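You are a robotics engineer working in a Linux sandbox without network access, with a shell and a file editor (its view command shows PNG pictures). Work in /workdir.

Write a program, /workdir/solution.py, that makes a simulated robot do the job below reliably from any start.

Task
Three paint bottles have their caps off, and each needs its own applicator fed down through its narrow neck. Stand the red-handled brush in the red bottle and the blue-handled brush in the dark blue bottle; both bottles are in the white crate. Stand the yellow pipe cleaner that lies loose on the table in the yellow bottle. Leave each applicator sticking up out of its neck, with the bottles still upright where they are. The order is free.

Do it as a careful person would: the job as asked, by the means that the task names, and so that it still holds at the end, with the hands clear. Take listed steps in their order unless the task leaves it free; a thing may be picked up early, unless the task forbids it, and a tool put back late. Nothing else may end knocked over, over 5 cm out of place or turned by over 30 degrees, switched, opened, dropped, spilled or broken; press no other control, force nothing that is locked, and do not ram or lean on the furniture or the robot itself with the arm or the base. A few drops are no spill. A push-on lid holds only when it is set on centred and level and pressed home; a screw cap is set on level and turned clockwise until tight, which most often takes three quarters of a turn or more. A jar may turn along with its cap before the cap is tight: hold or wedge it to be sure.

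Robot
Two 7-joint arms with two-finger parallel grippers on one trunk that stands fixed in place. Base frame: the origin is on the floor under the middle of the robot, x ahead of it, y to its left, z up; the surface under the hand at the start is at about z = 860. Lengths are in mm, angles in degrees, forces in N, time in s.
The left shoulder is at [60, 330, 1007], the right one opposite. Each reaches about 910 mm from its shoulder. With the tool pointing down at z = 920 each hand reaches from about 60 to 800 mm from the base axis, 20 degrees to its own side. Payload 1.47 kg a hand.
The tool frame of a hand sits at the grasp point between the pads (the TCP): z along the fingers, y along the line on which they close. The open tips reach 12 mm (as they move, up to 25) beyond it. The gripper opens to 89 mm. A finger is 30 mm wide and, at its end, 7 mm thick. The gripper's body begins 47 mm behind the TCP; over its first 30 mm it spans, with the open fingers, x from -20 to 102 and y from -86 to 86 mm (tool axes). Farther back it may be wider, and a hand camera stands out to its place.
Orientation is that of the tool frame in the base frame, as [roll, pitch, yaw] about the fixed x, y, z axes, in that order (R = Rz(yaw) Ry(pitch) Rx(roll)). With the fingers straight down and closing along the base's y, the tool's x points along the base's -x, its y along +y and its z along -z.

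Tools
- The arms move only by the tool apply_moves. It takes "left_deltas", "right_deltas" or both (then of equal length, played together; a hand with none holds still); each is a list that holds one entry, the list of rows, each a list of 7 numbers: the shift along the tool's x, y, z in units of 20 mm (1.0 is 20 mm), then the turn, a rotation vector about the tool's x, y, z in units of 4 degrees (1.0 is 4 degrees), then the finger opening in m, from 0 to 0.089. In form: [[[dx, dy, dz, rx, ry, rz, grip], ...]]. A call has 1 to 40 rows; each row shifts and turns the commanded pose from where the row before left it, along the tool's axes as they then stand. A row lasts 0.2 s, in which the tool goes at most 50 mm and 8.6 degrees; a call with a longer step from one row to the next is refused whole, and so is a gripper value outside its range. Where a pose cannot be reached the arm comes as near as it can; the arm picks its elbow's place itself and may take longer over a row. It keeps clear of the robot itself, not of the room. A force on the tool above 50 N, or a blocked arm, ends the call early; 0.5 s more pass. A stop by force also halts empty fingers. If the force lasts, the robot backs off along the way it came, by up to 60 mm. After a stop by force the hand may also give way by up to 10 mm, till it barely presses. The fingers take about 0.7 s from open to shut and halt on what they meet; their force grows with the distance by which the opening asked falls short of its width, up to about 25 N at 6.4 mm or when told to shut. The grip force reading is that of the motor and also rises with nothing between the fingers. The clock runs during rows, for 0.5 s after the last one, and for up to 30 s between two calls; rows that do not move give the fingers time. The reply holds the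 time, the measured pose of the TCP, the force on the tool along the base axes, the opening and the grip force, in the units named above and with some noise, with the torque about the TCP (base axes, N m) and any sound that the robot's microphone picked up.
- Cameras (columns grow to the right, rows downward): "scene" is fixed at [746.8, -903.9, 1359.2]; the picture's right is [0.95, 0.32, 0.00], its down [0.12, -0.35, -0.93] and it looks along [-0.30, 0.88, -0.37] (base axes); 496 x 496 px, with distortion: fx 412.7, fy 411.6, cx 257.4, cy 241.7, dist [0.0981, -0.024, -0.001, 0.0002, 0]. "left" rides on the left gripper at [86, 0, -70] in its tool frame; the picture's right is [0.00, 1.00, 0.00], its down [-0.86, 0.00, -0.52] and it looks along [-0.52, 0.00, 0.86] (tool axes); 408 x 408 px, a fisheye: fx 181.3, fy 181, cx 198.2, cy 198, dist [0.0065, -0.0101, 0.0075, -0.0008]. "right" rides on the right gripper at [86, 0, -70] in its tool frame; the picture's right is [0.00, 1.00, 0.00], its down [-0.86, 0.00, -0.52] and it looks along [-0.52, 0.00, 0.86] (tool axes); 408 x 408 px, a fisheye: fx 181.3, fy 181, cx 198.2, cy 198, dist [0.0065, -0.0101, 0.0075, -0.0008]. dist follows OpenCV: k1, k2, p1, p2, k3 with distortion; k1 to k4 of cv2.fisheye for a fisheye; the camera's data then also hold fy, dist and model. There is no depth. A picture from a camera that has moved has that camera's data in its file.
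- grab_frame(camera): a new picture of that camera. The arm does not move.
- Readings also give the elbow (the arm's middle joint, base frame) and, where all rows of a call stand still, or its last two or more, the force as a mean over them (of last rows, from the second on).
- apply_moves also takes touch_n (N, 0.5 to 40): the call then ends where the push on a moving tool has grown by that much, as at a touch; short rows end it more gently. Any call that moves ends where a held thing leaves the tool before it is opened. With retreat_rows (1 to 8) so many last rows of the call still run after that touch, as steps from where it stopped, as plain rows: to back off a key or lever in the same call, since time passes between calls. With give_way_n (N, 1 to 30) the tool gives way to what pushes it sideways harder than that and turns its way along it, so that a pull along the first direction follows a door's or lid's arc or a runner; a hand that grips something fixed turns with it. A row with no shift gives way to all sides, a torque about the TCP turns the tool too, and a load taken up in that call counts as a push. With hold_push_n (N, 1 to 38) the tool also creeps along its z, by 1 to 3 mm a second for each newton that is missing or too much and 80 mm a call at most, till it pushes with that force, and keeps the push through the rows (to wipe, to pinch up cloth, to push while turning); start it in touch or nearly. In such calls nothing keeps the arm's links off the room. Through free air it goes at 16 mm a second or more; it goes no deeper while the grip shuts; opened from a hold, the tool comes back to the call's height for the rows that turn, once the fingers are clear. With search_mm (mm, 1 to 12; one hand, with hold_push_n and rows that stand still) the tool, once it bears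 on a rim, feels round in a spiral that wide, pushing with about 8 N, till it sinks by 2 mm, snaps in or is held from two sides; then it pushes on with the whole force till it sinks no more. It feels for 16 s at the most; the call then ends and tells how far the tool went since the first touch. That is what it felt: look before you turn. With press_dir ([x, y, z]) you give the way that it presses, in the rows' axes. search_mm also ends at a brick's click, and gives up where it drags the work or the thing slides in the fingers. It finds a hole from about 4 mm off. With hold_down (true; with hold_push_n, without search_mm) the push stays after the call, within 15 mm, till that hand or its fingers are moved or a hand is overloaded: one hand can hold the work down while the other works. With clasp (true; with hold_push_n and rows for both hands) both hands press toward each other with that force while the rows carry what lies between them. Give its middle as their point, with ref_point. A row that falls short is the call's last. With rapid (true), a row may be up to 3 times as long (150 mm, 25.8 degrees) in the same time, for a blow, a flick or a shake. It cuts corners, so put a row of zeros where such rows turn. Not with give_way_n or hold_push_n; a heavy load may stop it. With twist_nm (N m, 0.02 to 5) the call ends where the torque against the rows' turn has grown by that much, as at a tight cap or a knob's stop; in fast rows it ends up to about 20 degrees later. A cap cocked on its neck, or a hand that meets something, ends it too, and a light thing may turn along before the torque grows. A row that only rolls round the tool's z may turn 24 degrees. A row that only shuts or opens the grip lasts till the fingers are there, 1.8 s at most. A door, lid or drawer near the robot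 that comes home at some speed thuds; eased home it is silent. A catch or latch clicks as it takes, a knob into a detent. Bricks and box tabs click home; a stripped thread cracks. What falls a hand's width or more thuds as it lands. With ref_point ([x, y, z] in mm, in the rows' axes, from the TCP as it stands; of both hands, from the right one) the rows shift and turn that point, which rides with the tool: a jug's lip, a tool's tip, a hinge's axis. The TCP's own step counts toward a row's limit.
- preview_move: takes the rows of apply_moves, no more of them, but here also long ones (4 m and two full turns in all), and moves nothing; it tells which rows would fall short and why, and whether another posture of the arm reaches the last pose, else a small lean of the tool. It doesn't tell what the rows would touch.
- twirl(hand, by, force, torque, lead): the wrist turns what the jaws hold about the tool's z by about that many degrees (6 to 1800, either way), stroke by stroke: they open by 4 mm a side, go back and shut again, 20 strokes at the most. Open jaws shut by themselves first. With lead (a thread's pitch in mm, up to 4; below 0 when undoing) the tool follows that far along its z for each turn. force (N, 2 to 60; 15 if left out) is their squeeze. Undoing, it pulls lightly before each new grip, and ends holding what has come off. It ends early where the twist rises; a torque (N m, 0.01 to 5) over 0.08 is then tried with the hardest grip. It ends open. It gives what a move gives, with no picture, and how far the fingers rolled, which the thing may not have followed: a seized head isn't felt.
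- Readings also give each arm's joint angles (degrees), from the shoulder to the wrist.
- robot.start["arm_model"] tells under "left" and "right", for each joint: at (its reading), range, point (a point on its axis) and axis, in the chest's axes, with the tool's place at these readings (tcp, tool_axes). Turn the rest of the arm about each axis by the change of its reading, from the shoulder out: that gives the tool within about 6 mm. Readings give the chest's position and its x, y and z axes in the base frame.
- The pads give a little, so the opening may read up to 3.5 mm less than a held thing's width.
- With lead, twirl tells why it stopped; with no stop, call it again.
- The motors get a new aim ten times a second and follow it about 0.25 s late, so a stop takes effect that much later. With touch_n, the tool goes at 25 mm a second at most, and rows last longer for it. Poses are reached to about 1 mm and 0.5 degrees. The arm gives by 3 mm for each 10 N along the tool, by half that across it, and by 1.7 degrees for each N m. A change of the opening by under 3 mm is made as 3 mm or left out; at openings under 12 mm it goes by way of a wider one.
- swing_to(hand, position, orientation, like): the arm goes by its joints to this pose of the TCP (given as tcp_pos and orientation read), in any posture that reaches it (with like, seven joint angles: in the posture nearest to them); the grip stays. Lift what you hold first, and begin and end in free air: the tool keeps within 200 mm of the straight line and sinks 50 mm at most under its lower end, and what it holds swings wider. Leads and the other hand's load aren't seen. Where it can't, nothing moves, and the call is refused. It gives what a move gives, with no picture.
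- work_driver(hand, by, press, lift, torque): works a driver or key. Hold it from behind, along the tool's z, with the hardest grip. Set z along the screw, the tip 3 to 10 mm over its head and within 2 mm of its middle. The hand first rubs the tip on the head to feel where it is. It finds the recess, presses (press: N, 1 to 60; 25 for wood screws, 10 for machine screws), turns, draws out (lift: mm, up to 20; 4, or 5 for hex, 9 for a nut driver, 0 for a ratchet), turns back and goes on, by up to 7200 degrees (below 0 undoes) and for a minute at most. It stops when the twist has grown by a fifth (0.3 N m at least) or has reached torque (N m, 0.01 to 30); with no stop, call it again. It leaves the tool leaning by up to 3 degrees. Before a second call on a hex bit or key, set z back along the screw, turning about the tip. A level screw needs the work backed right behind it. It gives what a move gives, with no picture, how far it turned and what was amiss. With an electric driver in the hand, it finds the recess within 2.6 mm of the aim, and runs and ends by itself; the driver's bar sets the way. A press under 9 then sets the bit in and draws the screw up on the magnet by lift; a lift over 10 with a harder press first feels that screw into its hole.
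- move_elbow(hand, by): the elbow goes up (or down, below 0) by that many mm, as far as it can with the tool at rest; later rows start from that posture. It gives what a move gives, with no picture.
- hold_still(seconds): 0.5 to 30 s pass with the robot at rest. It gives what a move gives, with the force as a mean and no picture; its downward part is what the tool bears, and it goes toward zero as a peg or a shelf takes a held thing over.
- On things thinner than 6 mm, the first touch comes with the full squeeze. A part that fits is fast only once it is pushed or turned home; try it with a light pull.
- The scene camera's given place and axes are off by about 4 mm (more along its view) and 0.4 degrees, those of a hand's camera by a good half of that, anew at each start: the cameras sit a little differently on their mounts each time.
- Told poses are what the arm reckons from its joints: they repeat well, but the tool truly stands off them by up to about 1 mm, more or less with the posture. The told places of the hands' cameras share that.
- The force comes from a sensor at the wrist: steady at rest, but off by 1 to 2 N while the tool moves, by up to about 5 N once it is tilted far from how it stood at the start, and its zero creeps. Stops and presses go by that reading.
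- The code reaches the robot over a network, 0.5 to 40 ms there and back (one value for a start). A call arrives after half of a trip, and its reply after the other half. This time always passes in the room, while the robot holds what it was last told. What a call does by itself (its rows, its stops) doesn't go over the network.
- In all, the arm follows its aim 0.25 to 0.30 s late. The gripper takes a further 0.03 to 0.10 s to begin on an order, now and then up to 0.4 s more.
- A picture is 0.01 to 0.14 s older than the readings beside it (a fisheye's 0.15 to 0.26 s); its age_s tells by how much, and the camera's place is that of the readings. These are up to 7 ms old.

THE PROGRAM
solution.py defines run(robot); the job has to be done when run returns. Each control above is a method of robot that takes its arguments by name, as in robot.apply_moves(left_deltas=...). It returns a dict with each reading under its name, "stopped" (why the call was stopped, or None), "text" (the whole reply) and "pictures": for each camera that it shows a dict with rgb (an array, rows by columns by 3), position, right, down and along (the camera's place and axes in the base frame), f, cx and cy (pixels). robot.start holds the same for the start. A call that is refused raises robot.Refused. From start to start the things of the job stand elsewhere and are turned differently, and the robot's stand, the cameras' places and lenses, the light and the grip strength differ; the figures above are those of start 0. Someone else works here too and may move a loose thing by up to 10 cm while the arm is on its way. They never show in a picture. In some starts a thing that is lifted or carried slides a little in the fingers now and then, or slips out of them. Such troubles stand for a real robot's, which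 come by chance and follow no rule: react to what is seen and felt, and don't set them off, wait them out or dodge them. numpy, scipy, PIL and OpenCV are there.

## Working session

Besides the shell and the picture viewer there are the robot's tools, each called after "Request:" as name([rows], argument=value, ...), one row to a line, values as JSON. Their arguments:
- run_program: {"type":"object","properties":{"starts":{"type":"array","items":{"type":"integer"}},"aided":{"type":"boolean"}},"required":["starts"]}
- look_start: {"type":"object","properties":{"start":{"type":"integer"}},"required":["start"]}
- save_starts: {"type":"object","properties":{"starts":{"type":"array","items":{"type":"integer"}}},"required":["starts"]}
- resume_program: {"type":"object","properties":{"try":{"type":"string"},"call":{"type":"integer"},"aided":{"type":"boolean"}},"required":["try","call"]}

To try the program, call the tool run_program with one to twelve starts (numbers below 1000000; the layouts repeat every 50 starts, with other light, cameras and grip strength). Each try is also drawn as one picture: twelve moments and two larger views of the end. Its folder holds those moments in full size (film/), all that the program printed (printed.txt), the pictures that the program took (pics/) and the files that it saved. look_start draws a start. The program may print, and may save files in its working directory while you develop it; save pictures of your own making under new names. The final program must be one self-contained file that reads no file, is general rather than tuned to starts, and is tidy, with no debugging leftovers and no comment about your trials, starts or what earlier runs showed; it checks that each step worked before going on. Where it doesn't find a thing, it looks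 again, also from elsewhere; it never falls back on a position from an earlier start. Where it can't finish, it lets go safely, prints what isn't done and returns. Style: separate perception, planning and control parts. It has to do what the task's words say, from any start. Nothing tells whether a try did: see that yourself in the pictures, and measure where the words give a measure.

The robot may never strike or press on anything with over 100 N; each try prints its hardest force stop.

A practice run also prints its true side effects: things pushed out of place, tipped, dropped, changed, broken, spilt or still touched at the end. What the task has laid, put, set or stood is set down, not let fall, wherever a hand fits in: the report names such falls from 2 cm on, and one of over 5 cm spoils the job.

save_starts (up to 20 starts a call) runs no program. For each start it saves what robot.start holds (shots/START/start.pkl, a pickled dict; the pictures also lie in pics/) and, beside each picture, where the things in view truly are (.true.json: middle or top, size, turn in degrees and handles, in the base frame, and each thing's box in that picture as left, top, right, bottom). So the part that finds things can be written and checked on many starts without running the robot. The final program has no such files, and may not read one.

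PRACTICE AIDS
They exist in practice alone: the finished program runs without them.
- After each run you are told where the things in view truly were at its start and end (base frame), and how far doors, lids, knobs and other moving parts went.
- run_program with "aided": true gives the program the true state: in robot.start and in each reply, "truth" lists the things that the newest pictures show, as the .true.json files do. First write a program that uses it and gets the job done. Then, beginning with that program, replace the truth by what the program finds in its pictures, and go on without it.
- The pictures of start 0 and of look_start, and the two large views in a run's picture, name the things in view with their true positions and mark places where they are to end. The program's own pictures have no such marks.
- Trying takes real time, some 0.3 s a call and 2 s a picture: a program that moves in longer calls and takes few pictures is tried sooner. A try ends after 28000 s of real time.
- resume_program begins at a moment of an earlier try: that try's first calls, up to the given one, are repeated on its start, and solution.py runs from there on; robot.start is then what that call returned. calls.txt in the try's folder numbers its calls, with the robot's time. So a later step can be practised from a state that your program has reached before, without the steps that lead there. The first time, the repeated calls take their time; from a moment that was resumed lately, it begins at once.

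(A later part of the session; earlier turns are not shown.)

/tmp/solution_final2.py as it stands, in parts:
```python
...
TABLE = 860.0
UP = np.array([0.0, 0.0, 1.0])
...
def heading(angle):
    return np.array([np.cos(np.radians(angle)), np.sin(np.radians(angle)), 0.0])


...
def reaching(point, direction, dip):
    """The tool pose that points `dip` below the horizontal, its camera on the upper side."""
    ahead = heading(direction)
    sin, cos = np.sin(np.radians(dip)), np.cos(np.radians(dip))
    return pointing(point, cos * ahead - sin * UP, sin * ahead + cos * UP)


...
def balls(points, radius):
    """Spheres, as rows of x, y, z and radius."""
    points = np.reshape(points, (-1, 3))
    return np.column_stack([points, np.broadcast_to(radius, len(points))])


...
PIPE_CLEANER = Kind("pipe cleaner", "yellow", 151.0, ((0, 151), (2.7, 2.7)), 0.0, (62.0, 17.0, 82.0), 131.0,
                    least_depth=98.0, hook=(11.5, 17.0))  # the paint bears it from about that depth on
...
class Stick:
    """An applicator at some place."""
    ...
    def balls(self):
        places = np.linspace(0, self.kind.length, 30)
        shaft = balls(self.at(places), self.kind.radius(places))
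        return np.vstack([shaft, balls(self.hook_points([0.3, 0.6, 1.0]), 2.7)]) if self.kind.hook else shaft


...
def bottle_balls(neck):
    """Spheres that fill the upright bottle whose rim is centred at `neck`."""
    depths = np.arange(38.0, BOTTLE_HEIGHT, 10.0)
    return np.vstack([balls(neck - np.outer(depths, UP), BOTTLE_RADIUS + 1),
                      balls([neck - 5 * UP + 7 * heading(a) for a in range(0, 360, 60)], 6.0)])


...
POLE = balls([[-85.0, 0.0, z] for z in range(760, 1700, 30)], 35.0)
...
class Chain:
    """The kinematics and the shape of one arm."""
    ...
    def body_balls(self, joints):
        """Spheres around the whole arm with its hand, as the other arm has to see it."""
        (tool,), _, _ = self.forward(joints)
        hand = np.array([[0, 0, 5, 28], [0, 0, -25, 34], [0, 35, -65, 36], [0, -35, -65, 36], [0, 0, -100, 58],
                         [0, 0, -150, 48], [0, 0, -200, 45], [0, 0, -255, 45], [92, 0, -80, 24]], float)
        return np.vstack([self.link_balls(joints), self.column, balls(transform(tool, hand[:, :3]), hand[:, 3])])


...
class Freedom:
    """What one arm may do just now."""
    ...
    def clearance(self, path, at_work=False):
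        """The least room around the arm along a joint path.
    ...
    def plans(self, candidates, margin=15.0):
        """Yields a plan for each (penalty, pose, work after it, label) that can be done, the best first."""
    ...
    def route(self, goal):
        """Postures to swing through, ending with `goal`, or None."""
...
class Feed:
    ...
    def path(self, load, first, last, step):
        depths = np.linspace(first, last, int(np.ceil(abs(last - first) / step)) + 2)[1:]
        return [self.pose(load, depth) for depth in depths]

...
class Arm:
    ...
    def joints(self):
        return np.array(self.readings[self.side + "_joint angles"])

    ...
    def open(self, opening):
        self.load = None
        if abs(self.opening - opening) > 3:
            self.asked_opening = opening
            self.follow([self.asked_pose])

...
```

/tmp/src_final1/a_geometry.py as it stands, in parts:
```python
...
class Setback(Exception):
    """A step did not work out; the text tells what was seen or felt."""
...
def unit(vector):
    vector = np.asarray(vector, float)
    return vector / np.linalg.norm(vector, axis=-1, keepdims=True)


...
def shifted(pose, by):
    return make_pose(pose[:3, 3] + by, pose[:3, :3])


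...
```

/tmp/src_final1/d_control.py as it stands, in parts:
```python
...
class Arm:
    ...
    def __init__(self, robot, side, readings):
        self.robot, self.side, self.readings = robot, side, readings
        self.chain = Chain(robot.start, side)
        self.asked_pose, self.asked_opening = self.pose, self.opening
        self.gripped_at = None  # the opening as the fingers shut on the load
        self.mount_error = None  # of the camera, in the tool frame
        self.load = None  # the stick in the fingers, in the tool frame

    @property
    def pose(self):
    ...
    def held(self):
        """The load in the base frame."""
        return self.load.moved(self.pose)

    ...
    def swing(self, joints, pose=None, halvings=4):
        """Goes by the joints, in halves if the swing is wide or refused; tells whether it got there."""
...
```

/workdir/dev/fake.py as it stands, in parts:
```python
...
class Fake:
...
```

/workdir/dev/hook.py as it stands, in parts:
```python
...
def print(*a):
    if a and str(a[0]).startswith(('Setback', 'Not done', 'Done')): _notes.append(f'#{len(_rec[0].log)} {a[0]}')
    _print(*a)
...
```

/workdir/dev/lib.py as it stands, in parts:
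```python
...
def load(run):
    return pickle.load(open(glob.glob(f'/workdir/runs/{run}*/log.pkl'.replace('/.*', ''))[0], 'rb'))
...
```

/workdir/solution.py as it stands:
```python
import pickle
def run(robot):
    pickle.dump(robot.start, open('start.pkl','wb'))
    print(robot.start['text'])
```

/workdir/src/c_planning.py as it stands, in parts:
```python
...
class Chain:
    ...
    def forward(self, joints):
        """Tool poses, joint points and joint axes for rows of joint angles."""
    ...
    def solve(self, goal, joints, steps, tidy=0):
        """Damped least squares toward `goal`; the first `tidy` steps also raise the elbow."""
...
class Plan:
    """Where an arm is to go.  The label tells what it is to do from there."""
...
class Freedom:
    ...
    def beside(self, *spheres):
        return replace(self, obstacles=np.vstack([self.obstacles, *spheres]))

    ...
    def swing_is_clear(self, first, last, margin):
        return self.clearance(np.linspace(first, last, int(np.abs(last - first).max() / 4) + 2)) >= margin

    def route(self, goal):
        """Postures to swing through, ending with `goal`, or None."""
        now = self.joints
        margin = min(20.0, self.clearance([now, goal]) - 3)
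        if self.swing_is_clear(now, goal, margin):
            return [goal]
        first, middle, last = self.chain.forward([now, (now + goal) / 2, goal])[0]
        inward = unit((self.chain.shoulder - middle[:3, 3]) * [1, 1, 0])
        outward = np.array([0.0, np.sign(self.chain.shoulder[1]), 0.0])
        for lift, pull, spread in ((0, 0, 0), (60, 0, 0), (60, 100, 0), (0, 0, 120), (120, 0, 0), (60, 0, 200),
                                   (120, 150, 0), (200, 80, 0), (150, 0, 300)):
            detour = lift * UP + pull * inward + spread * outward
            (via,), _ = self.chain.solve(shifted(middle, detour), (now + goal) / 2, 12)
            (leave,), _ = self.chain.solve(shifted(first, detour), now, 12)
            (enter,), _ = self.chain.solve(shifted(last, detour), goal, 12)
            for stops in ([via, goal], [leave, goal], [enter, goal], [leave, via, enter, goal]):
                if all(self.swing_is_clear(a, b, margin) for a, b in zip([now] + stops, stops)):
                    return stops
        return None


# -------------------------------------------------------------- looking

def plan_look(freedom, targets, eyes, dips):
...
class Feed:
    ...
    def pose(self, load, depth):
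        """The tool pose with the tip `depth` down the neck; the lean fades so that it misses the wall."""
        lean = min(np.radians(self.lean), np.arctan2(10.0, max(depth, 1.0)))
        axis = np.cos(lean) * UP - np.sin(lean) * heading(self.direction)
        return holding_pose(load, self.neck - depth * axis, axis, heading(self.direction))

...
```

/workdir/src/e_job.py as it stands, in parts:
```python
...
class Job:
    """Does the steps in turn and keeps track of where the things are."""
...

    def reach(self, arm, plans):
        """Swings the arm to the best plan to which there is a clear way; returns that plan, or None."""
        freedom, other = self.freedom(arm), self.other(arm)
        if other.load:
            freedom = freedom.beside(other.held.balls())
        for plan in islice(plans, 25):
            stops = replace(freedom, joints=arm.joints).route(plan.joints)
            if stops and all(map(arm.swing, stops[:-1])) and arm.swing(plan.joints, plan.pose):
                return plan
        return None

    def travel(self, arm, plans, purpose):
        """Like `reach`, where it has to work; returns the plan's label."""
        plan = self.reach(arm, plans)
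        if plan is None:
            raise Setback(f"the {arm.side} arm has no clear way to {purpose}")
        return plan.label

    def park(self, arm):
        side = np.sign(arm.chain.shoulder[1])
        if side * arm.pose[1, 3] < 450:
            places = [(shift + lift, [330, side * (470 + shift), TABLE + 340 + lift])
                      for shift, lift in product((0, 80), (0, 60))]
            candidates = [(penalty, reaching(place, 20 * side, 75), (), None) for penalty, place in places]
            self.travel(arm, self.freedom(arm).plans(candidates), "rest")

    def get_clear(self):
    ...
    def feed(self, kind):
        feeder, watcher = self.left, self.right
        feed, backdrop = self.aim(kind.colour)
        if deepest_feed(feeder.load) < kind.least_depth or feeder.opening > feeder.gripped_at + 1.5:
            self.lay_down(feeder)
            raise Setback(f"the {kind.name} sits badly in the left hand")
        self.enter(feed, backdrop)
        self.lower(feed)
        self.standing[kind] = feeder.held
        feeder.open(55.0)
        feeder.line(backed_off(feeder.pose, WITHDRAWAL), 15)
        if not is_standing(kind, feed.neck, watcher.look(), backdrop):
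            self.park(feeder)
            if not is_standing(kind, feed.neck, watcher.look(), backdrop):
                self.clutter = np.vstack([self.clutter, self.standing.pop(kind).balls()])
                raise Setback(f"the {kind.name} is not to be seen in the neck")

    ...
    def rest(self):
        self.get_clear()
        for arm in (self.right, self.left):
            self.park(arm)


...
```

View /tmp/ends.png

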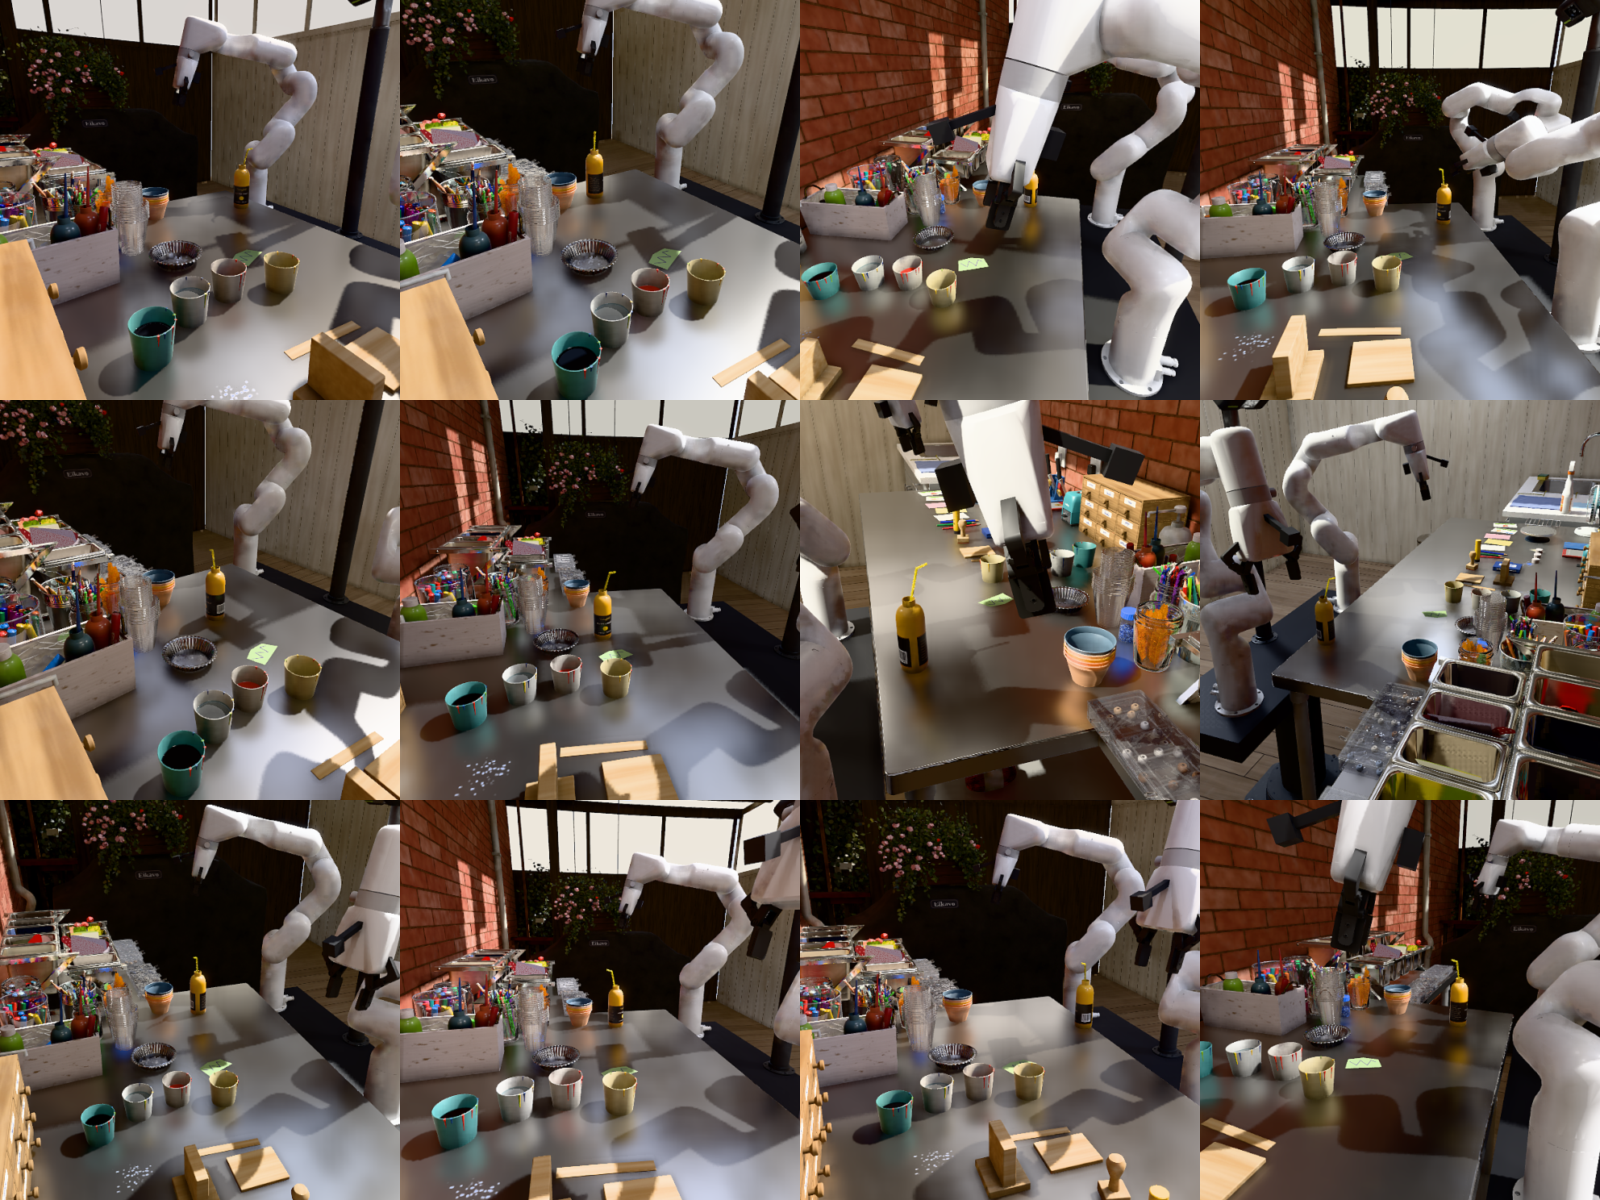

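View /workdir/runs/025_start103/film.png

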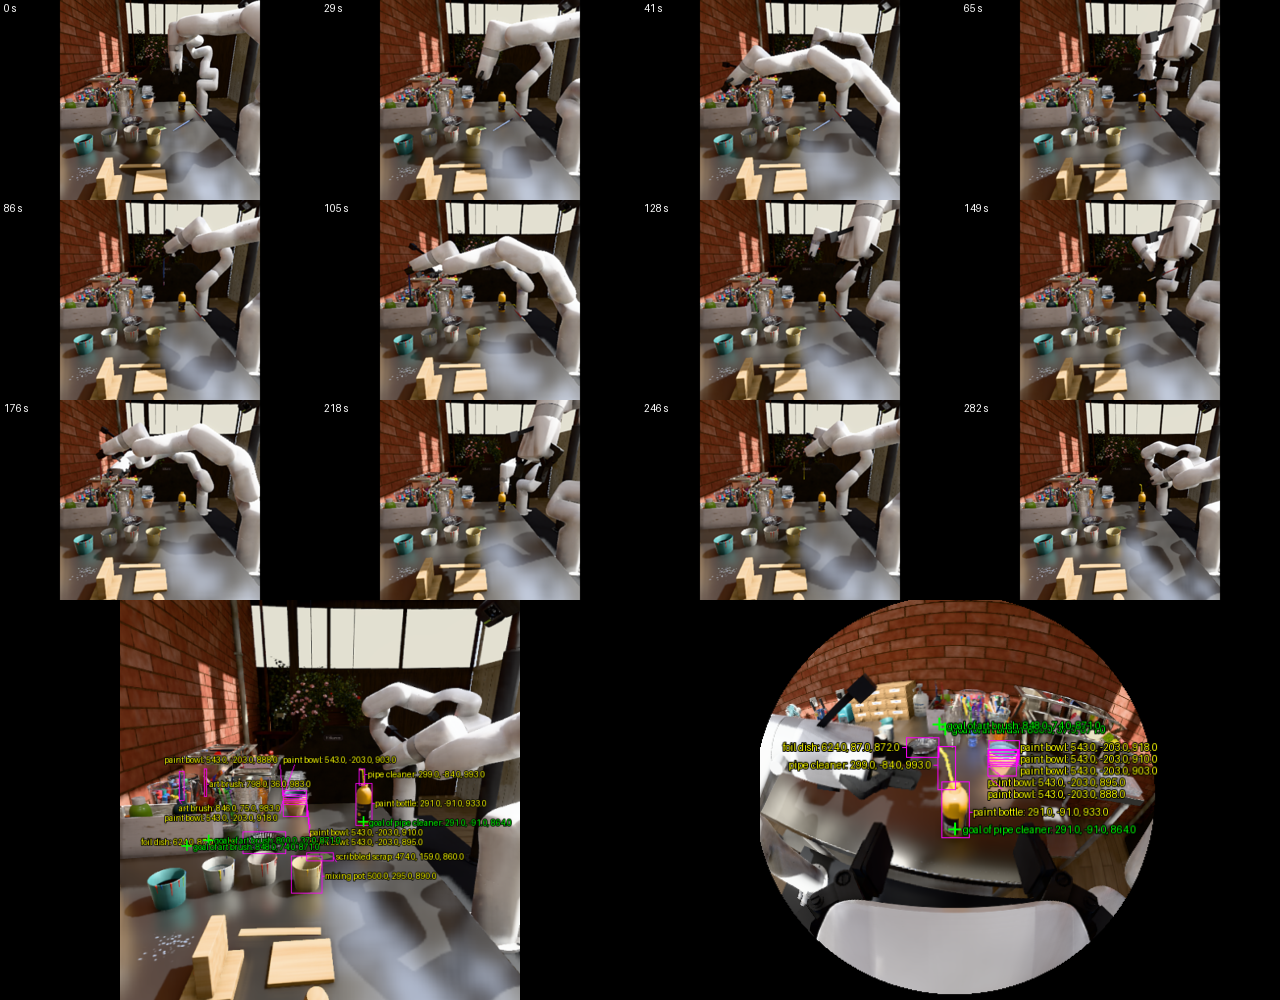

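Request:
resume_program(try="025_start103", call=165)

```text
start 103: the program ran to its end; ended at 282 s after 0 calls; force stops 0; side effects: none; picture: runs/026_start103/film.png
truly, at the start (base frame, mm): art brush middle [186.0, -10.0, 865.0], turned 92.0 degrees; paint red top [800.0, 37.0, 871.0], turned 180.0 degrees; art brush middle [313.0, 118.0, 865.0], turned -136.0 degrees; paint blue top [848.0, 74.0, 871.0], turned 180.0 degrees; pipe cleaner middle [226.0, -222.0, 855.0], turned 90.0 degrees; paint yellow top [291.0, -91.0, 864.0], turned 162.0 degrees; paint bottle middle [291.0, -91.0, 933.0], turned 162.0 degrees; scribbled scrap middle [474.0, 159.0, 860.0], turned -152.0 degrees; paint bowl middle [543.0, -203.0, 918.0], turned 180.0 degrees; paint bowl middle [543.0, -203.0, 910.0], turned 180.0 degrees; paint bowl middle [543.0, -203.0, 903.0], turned 180.0 degrees; mixing pot middle [500.0, 295.0, 890.0], turned 180.0 degrees; paint bowl middle [543.0, -203.0, 895.0], turned 180.0 degrees; paint bowl middle [543.0, -203.0, 888.0], turned 180.0 degrees; left snap tab of the clear bead box middle [488.0, -363.0, 890.0], turned to -0.0 degrees (shut 0.0, open 60.0); foil dish middle [624.0, 87.0, 872.0], turned 180.0 degrees
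truly, at the end (base frame, mm): art brush middle [798.0, 36.0, 983.0], turned -5.0 degrees; paint red top [800.0, 37.0, 871.0], turned 180.0 degrees; art brush middle [846.0, 75.0, 983.0], turned -10.0 degrees; paint blue top [848.0, 74.0, 871.0], turned 180.0 degrees; pipe cleaner middle [299.0, -84.0, 993.0], turned -38.0 degrees; paint yellow top [291.0, -91.0, 864.0], turned 162.0 degrees; paint bottle middle [291.0, -91.0, 933.0], turned 162.0 degrees; scribbled scrap middle [474.0, 159.0, 860.0], turned -152.0 degrees; paint bowl middle [543.0, -203.0, 918.0], turned 180.0 degrees; paint bowl middle [543.0, -203.0, 910.0], turned 180.0 degrees; paint bowl middle [543.0, -203.0, 903.0], turned 180.0 degrees; paint bowl middle [543.0, -203.0, 895.0], turned 180.0 degrees; paint bowl middle [543.0, -203.0, 888.0], turned 180.0 degrees; foil dish middle [624.0, 87.0, 872.0], turned 180.0 degrees; mixing pot middle [500.0, 295.0, 890.0], turned 180.0 degrees
truly, parts that move: left snap tab of the clear bead box turns from 0 (shut) to 60 (open) degrees: -0 at the start, -0 to -0 on the way, -0 at the end; right snap tab of the clear bead box turns from 0 (shut) to 60 (open) degrees: -0 at the start, -0 to -0 on the way, -0 at the end; craft glue pump slides from 0 (shut) to 13 (open) mm: -0 at the start, -0 to -0 on the way, -0 at the end; clear bead box lid turns from 0 (shut) to 100 (open) degrees: -0 at the start, -0 to -0 on the way, -0 at the end; left snap tab of the frosted bead box turns from 0 (shut) to 60 (open) degrees: -0 at the start, -0 to -0 on the way, -0 at the end
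time: 281.8
left_tcp_pos: [248.3, -15.9, 1076.9]
left_orientation: [-179.7, -60.2, -61.5]
left_ft_force: [0.7, 0.0, -0.8]
left_wrist_torque: [-0.07, -0.02, -0.08]
left_opening: 55.1
left_grip_force: 0.1
left_joint angles: [60.9, -51.2, 0.9, 170.1, 1.0, 0.9, -0.4]
left_elbow: [-36.0, 500.0, 1231.9]
right_tcp_pos: [107.9, -119.2, 1124.6]
right_orientation: [-179.9, -75.0, 9.1]
right_ft_force: [0.5, 0.3, -0.4]
right_wrist_torque: [0.01, -0.06, -0.02]
right_opening: 88.8
right_grip_force: 0.1
right_joint angles: [137.3, -40.4, 6.0, 148.7, -54.2, 121.6, 123.4]
right_elbow: [166.9, -435.9, 1264.1]
left joints allow a turn about the tool's z of: [230.0, -230.0]
chest position: [0.1, -0.1, 1006.9]
chest axes: [[1.0, 0.0, 0.0], [0.0, 1.0, 0.0], [0.0, 0.0, 1.0]]
```

```bash
cd /workdir; cp /tmp/solution_final2.py solution.py; cat > dev/trap.py <<'EOF'
import sys; sys.path.insert(0,'/workdir/dev')
from lib import *
st=pickle.load(open(glob.glob('/workdir/runs/026_start103/start.pkl')[0],'rb'))
s0=pickle.load(open('/workdir/shots/3/start.pkl','rb'))
src=st if 'arm_model' in st else s0
L,Rr=Chain(src,'left'),Chain(src,'right'); ql,qr=np.array(st['left_joint angles']),np.array(st['right_joint angles'])
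neck=np.array([291,-91,1006.]); pc=Stick(PIPE_CLEANER,neck-105*UP,UP,heading(35))
def parks(ch,q,obs,opening,side):
    f=Freedom(ch,q,obs,opening)
    c=[(sh+li,reaching([330,side*(470+sh),TABLE+340+li],20*side,75),(),None) for sh,li in product((0,80),(0,60))]
    print(' now clearance',f.clearance(q))
    for p in f.plans(c):
        r=f.route(p.joints); print('  ',p.joints.round(),None if r is None else len(r),[round(f.clearance(x)) for x in np.linspace(q,p.joints,16)])
    return p.joints
base=np.vstack([POLE,bottle_balls(neck),pc.balls()+[0,0,0,10]])
print('right'); parks(Rr,qr,np.vstack([base,L.body_balls(ql)]),89,-1)
print('left'); q=parks(L,ql,np.vstack([base,Rr.body_balls(qr)]),55,1)
print('right after left'); parks(Rr,qr,np.vstack([base,L.body_balls(q)]),89,-1)
print('right without stick'); parks(Rr,qr,np.vstack([POLE,bottle_balls(neck),L.body_balls(q)]),89,-1)
EOF
python3 dev/trap.py; tail -32 runs/025_start103/calls.txt | tr '\n' ';'
```

```text
right
 now clearance 60.88490621505002
   [-29. -40.  -0. 117.   2.  88.  -9.] None [61, 38, 0, -5, 17, 12, 11, 14, 21, 31, 44, 60, 78, 86, 86, 86]
   [-29. -34.  -0. 102.   2.  97.  -9.] None [61, 36, -4, -8, 33, 35, 38, 45, 56, 71, 88, 97, 98, 99, 100, 100]
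   [-43. -32.  -0. 112.   6.  86. -23.] None [61, 33, -7, -6, 12, 7, 7, 10, 18, 29, 43, 60, 79, 99, 100, 100]
   [-44. -26.   0.  97.   6.  96. -22.] None [61, 32, -12, -5, 31, 31, 34, 42, 54, 69, 87, 100, 100, 100, 100, 100]
left
 now clearance 21.301310667347707
   [-29. -40.  -0. 117.   2.  88.  -9.] 1 [21, 26, 32, 38, 44, 51, 58, 66, 72, 74, 76, 78, 80, 82, 84, 86]
   [-29. -34.  -0. 102.   2.  97.  -9.] 1 [21, 31, 41, 52, 63, 71, 74, 78, 81, 84, 87, 90, 93, 96, 98, 100]
   [-43. -32.  -0. 111.   6.  86. -23.] 1 [21, 26, 32, 38, 44, 50, 58, 65, 73, 82, 91, 95, 98, 100, 100, 100]
   [-44. -26.   0.  97.   6.  96. -22.] 1 [21, 31, 42, 52, 63, 75, 83, 88, 92, 96, 100, 100, 100, 100, 100, 100]
right after left
 now clearance 60.88490621505002
   [-29. -40.  -0. 117.   2.  88.  -9.] None [61, 38, 0, -5, 17, 12, 11, 14, 21, 31, 44, 60, 78, 86, 86, 86]
   [-29. -34.  -0. 102.   2.  97.  -9.] None [61, 36, -4, -8, 33, 35, 38, 45, 56, 71, 88, 97, 98, 99, 100, 100]
   [-43. -32.  -0. 112.   6.  86. -23.] None [61, 33, -7, -6, 12, 7, 7, 10, 18, 29, 43, 60, 79, 99, 100, 100]
   [-44. -26.   0.  97.   6.  96. -22.] None [61, 32, -12, -5, 31, 31, 34, 42, 54, 69, 87, 100, 100, 100, 100, 100]
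right without stick
 now clearance 60.88490621505002
   [-29. -40.  -0. 117.   2.  88.  -9.] None [61, 38, 0, -5, 17, 12, 11, 14, 21, 31, 44, 60, 78, 86, 86, 86]
   [-29. -34.  -0. 102.   2.  97.  -9.] None [61, 36, -4, -8, 33, 35, 38, 45, 56, 71, 88, 97, 98, 99, 100, 100]
   [-43. -32.  -0. 112.   6.  86. -23.] None [61, 33, -7, -6, 12, 7, 7, 10, 18, 29, 43, 60, 79, 99, 100, 100]
   [-44. -26.   0.  97.   6.  96. -22.] None [61, 32, -12, -5, 31, 31, 34, 42, 54, 69, 87, 100, 100, 100, 100, 100]
135 225.4 s apply_moves;136 227.5 s swing_to;137 229.3 s swing_to;138 232.6 s swing_to;139 232.7 s grab_frame;140 233.9 s apply_moves;141 233.9 s grab_frame;142 235.6 s apply_moves;143 236.9 s swing_to;144 237.8 s apply_moves;145 239.1 s apply_moves;146 240.2 s apply_moves;147 241.4 s apply_moves;148 242.6 s apply_moves;149 245.8 s swing_to;150 247.0 s apply_moves;151 252.3 s swing_to;152 258.9 s swing_to;153 260.6 s swing_to;154 262.0 s swing_to;155 264.3 s swing_to;156 264.3 s grab_frame;157 265.2 s apply_moves;158 265.2 s grab_frame;159 266.4 s apply_moves;160 267.5 s apply_moves;161 272.2 s apply_moves;162 272.2 s grab_frame;163 278.9 s apply_moves;164 280.0 s apply_moves;165 281.7 s apply_moves;166 281.7 s grab_frame;
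```

```bash
cd /workdir; head -22 src/a_geometry.py; python3 - <<'EOF'
p='src/c_planning.py'; s=open(p).read()
def rep(a,b):
    global s
    assert s.count(a)==1,a
    s=s.replace(a,b)
i=s.index('    def route(self, goal):'); j=s.index('# -------------------------------------------------------------- looking')
s=s[:i]+'''    def detours(self, goal):
        """Yields lists of postures by which the arm might get to `goal`, the nearest first."""
        now = self.joints
        yield []
        first, middle, last = self.chain.forward([now, (now + goal) / 2, goal])[0]
        inward = unit((self.chain.shoulder - middle[:3, 3]) * [1, 1, 0])
        outward = np.array([0.0, np.sign(self.chain.shoulder[1]), 0.0])
        for lift, pull, spread in ((0, 0, 0), (60, 0, 0), (60, 100, 0), (0, 0, 120), (120, 0, 0), (60, 0, 200),
                                   (120, 150, 0), (200, 80, 0), (150, 0, 300)):
            detour = lift * UP + pull * inward + spread * outward
            (via,), _ = self.chain.solve(shifted(middle, detour), (now + goal) / 2, 12)
            (leave,), _ = self.chain.solve(shifted(first, detour), now, 12)
            (enter,), _ = self.chain.solve(shifted(last, detour), goal, 12)
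            yield from ([via], [leave], [enter], [leave, via, enter])

    def route(self, goal, ways):
        """Postures to swing through by the first of the `ways` that is clear, ending with `goal`, or None."""
        margin = min(20.0, self.clearance([self.joints, goal]) - 3)
        for way in ways:
            stops = [*way, goal]
            if all(self.swing_is_clear(a, b, margin) for a, b in zip([self.joints] + stops, stops)):
                return stops
        return None


'''+s[j:]
open(p,'w').write(s)

p='src/d_control.py'; s=open(p).read()
rep('''        self.load = None  # the stick in the fingers, in the tool frame
''','''        self.load = None  # the stick in the fingers, in the tool frame
        self.way_back = []  # the postures that it came through, the latest first
''')
open(p,'w').write(s)

p='src/e_job.py'; s=open(p).read()
rep('''    def reach(self, arm, plans):
        """Swings the arm to the best plan to which there is a clear way; returns that plan, or None."""
        freedom, other = self.freedom(arm), self.other(arm)
        if other.load:
            freedom = freedom.beside(other.held.balls())
        for plan in islice(plans, 25):
            stops = replace(freedom, joints=arm.joints).route(plan.joints)
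            if stops and all(map(arm.swing, stops[:-1])) and arm.swing(plan.joints, plan.pose):
                return plan
        return None
''','''    def reach(self, arm, plans, retrace=False):
        """Swings the arm to the best plan to which there is a clear way; returns that plan, or None.

        With `retrace` it first goes back the way it came.
        """
        freedom, other = self.freedom(arm), self.other(arm)
        if other.load:
            freedom = freedom.beside(other.held.balls())
        for plan in islice(plans, 25):
            freedom = replace(freedom, joints=arm.joints)
            stops = freedom.route(plan.joints, [arm.way_back] if retrace else freedom.detours(plan.joints))
            if stops and all(map(arm.swing, stops[:-1])) and arm.swing(plan.joints, plan.pose):
                arm.way_back = [freedom.joints, *stops[:-1]][::-1]
                return plan
        return None
''')
rep('''    def park(self, arm):
        side = np.sign(arm.chain.shoulder[1])
        if side * arm.pose[1, 3] < 450:
            places = [(shift + lift, [330, side * (470 + shift), TABLE + 340 + lift])
                      for shift, lift in product((0, 80), (0, 60))]
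            candidates = [(penalty, reaching(place, 20 * side, 75), (), None) for penalty, place in places]
            self.travel(arm, self.freedom(arm).plans(candidates), "rest")
''','''    def go_aside(self, arm):
        """Takes the arm out to its own side; tells whether it got there."""
        side = np.sign(arm.chain.shoulder[1])
        return side * arm.pose[1, 3] >= 450 or any(self.reach(arm, plan_rest(self.freedom(arm)), retrace)
                                                   for retrace in (False, True))

    def park(self, arm):
        """Like `go_aside`, where it has to work; if the arm is shut in, the other one goes first."""
        if not (self.go_aside(arm) or (self.go_aside(self.other(arm)) and self.go_aside(arm))):
            raise Setback(f"the {arm.side} arm has no clear way to rest")
''')
rep('''            self.park(feeder)
            if not is_standing''','''            self.go_aside(feeder)
            if not is_standing''')
open(p,'w').write(s)

p='src/c_planning.py'; s=open(p).read()
rep('''# -------------------------------------------------------------- looking
''','''def plan_rest(freedom):
    """Plans to keep the arm out on its own side."""
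    side = np.sign(freedom.chain.shoulder[1])
    places = [(shift + lift, [330, side * (470 + shift), TABLE + 340 + lift])
              for shift, lift in product((0, 80), (0, 60))]
    return freedom.plans([(penalty, reaching(place, 20 * side, 75), (), None) for penalty, place in places])


# -------------------------------------------------------------- looking
''')
open(p,'w').write(s)
EOF
cat > dev/trap.py <<'EOF'
import sys; sys.path.insert(0,'/workdir/dev')
from fake import *
st=pickle.load(open(glob.glob('/workdir/runs/026_start103/start.pkl')[0],'rb'))
robot=Fake(3); job=S.Job(robot); robot.job=job
L,Rr=job.left,job.right; ql,qr=np.array(st['left_joint angles']),np.array(st['right_joint angles'])
neck=np.array([291,-91,1006.]); job.necks['yellow']=neck
def put(h,q): job.left.readings.update(robot.put(h,q))
put('left',np.array([60.9,-45,0.9,148,1,21,0.])); print(L.pose[:3,3]); put('right',np.array([-29,-40,0,117,2,88,-9.]))
print(job.reach(Rr,[Plan(0,Rr.chain.forward(qr)[0][0],qr,None)]) is not None,[q.round() for q in Rr.way_back])
put('left',ql); job.standing[PIPE_CLEANER]=Stick(PIPE_CLEANER,neck-105*UP,UP,heading(35)); n=len(robot.log)
job.rest()
for h,q,t in robot.log[n:]: print(h,q.round(),t[:3,3].round())
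EOF
python3 dev/trap.py
```

```text
"""Stands two brushes and a pipe cleaner in their paint bottles.

Each applicator is pinched off the table by the right hand and handed over in
the air.  The left hand takes it by its upper end and feeds it down the neck,
while the camera of the right hand checks how it sits in the fingers.

Lengths are in mm, angles in degrees, poses are 4 x 4 matrices in the base frame.
"""
from dataclasses import dataclass, replace
from itertools import islice, product

import cv2
import numpy as np
from scipy import ndimage
from scipy.spatial.transform import Rotation

TABLE = 860.0
UP = np.array([0.0, 0.0, 1.0])

CAMERA_PLACE = np.array([86.0, 0.0, -70.0])  # in the tool frame
CAMERA_AXES = np.array([[0.0, -0.8559, -0.5171], [1.0, 0.0, 0.0], [0.0, -0.5171, 0.8559]])
FINGER_REACH = 25.0  # of the nearly shut finger tips beyond the TCP
[ 262.3  -47.5 1174.6]
False []
left [-29. -40.  -0. 117.   2.  88.  -9.] [ 330.  470. 1200.]
```

```bash
cd /workdir && ls -la && cmp solution.py /tmp/solution_final2.py; wc -l src/*.py solution.py; cat build.sh; cat dev/fakeall.sh
```

```text
total 128
drwxr-xr-x   9 agent agent  4096 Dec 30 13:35 .
drwxr-xr-x  22 root  root   4096 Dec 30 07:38 ..
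-rwxr-xr-x   1 agent agent   124 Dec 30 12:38 build.sh
drwxr-xr-x   2 agent agent  4096 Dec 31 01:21 dev
drwxr-xr-x   2 agent agent  4096 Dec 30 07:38 pics
drwxr-xr-x 107 agent agent  4096 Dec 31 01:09 runs
drwxr-xr-x  52 agent agent  4096 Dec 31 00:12 shots
-rw-r--r--   1 agent agent 74727 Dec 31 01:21 solution.py
drwxr-xr-x   2 agent agent  4096 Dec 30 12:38 src
drwxr-xr-x   3 agent agent  4096 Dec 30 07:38 start0
-rw-r--r--   1 agent agent   656 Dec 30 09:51 tools_ls.py
-rw-r--r--   1 agent agent   727 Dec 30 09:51 tools_ls2.py
-rw-r--r--   1 agent agent   712 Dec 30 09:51 up.py
drwxr-xr-x   2 agent agent  4096 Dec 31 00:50 v
   201 src/a_geometry.py
   389 src/b_perception.py
   459 src/c_planning.py
   121 src/d_control.py
   397 src/e_job.py
  1546 solution.py
  3113 total
#!/bin/sh
cd /workdir
if [ "$1" = final ]; then cat src/*.py > solution.py; else cat src/*.py dev/hook.py > solution.py; fi
cd /workdir
python3 dev/fake.py -s $(seq 0 24) > /tmp/f1.txt 2>&1 &
sleep 2; python3 dev/fake.py -s $(seq 25 49) > /tmp/f2.txt 2>&1; wait
cat /tmp/f1.txt /tmp/f2.txt | sed 's/ q \[[^]]*\]//; s/ deg \([0-9]*\) .*/@\1/' | cut -c1-150 | awk '/^start/{printf "\n%s ",$2; next} /swerve/{printf "| %s %s/%s e%s ",$1,$3,$5,$7; next} /moves/{sub(/.*sigma/,""); gsub(/.left., /,""); printf "%s",$0; next} /^Done/{next} {printf " [%s]",$0}'
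```

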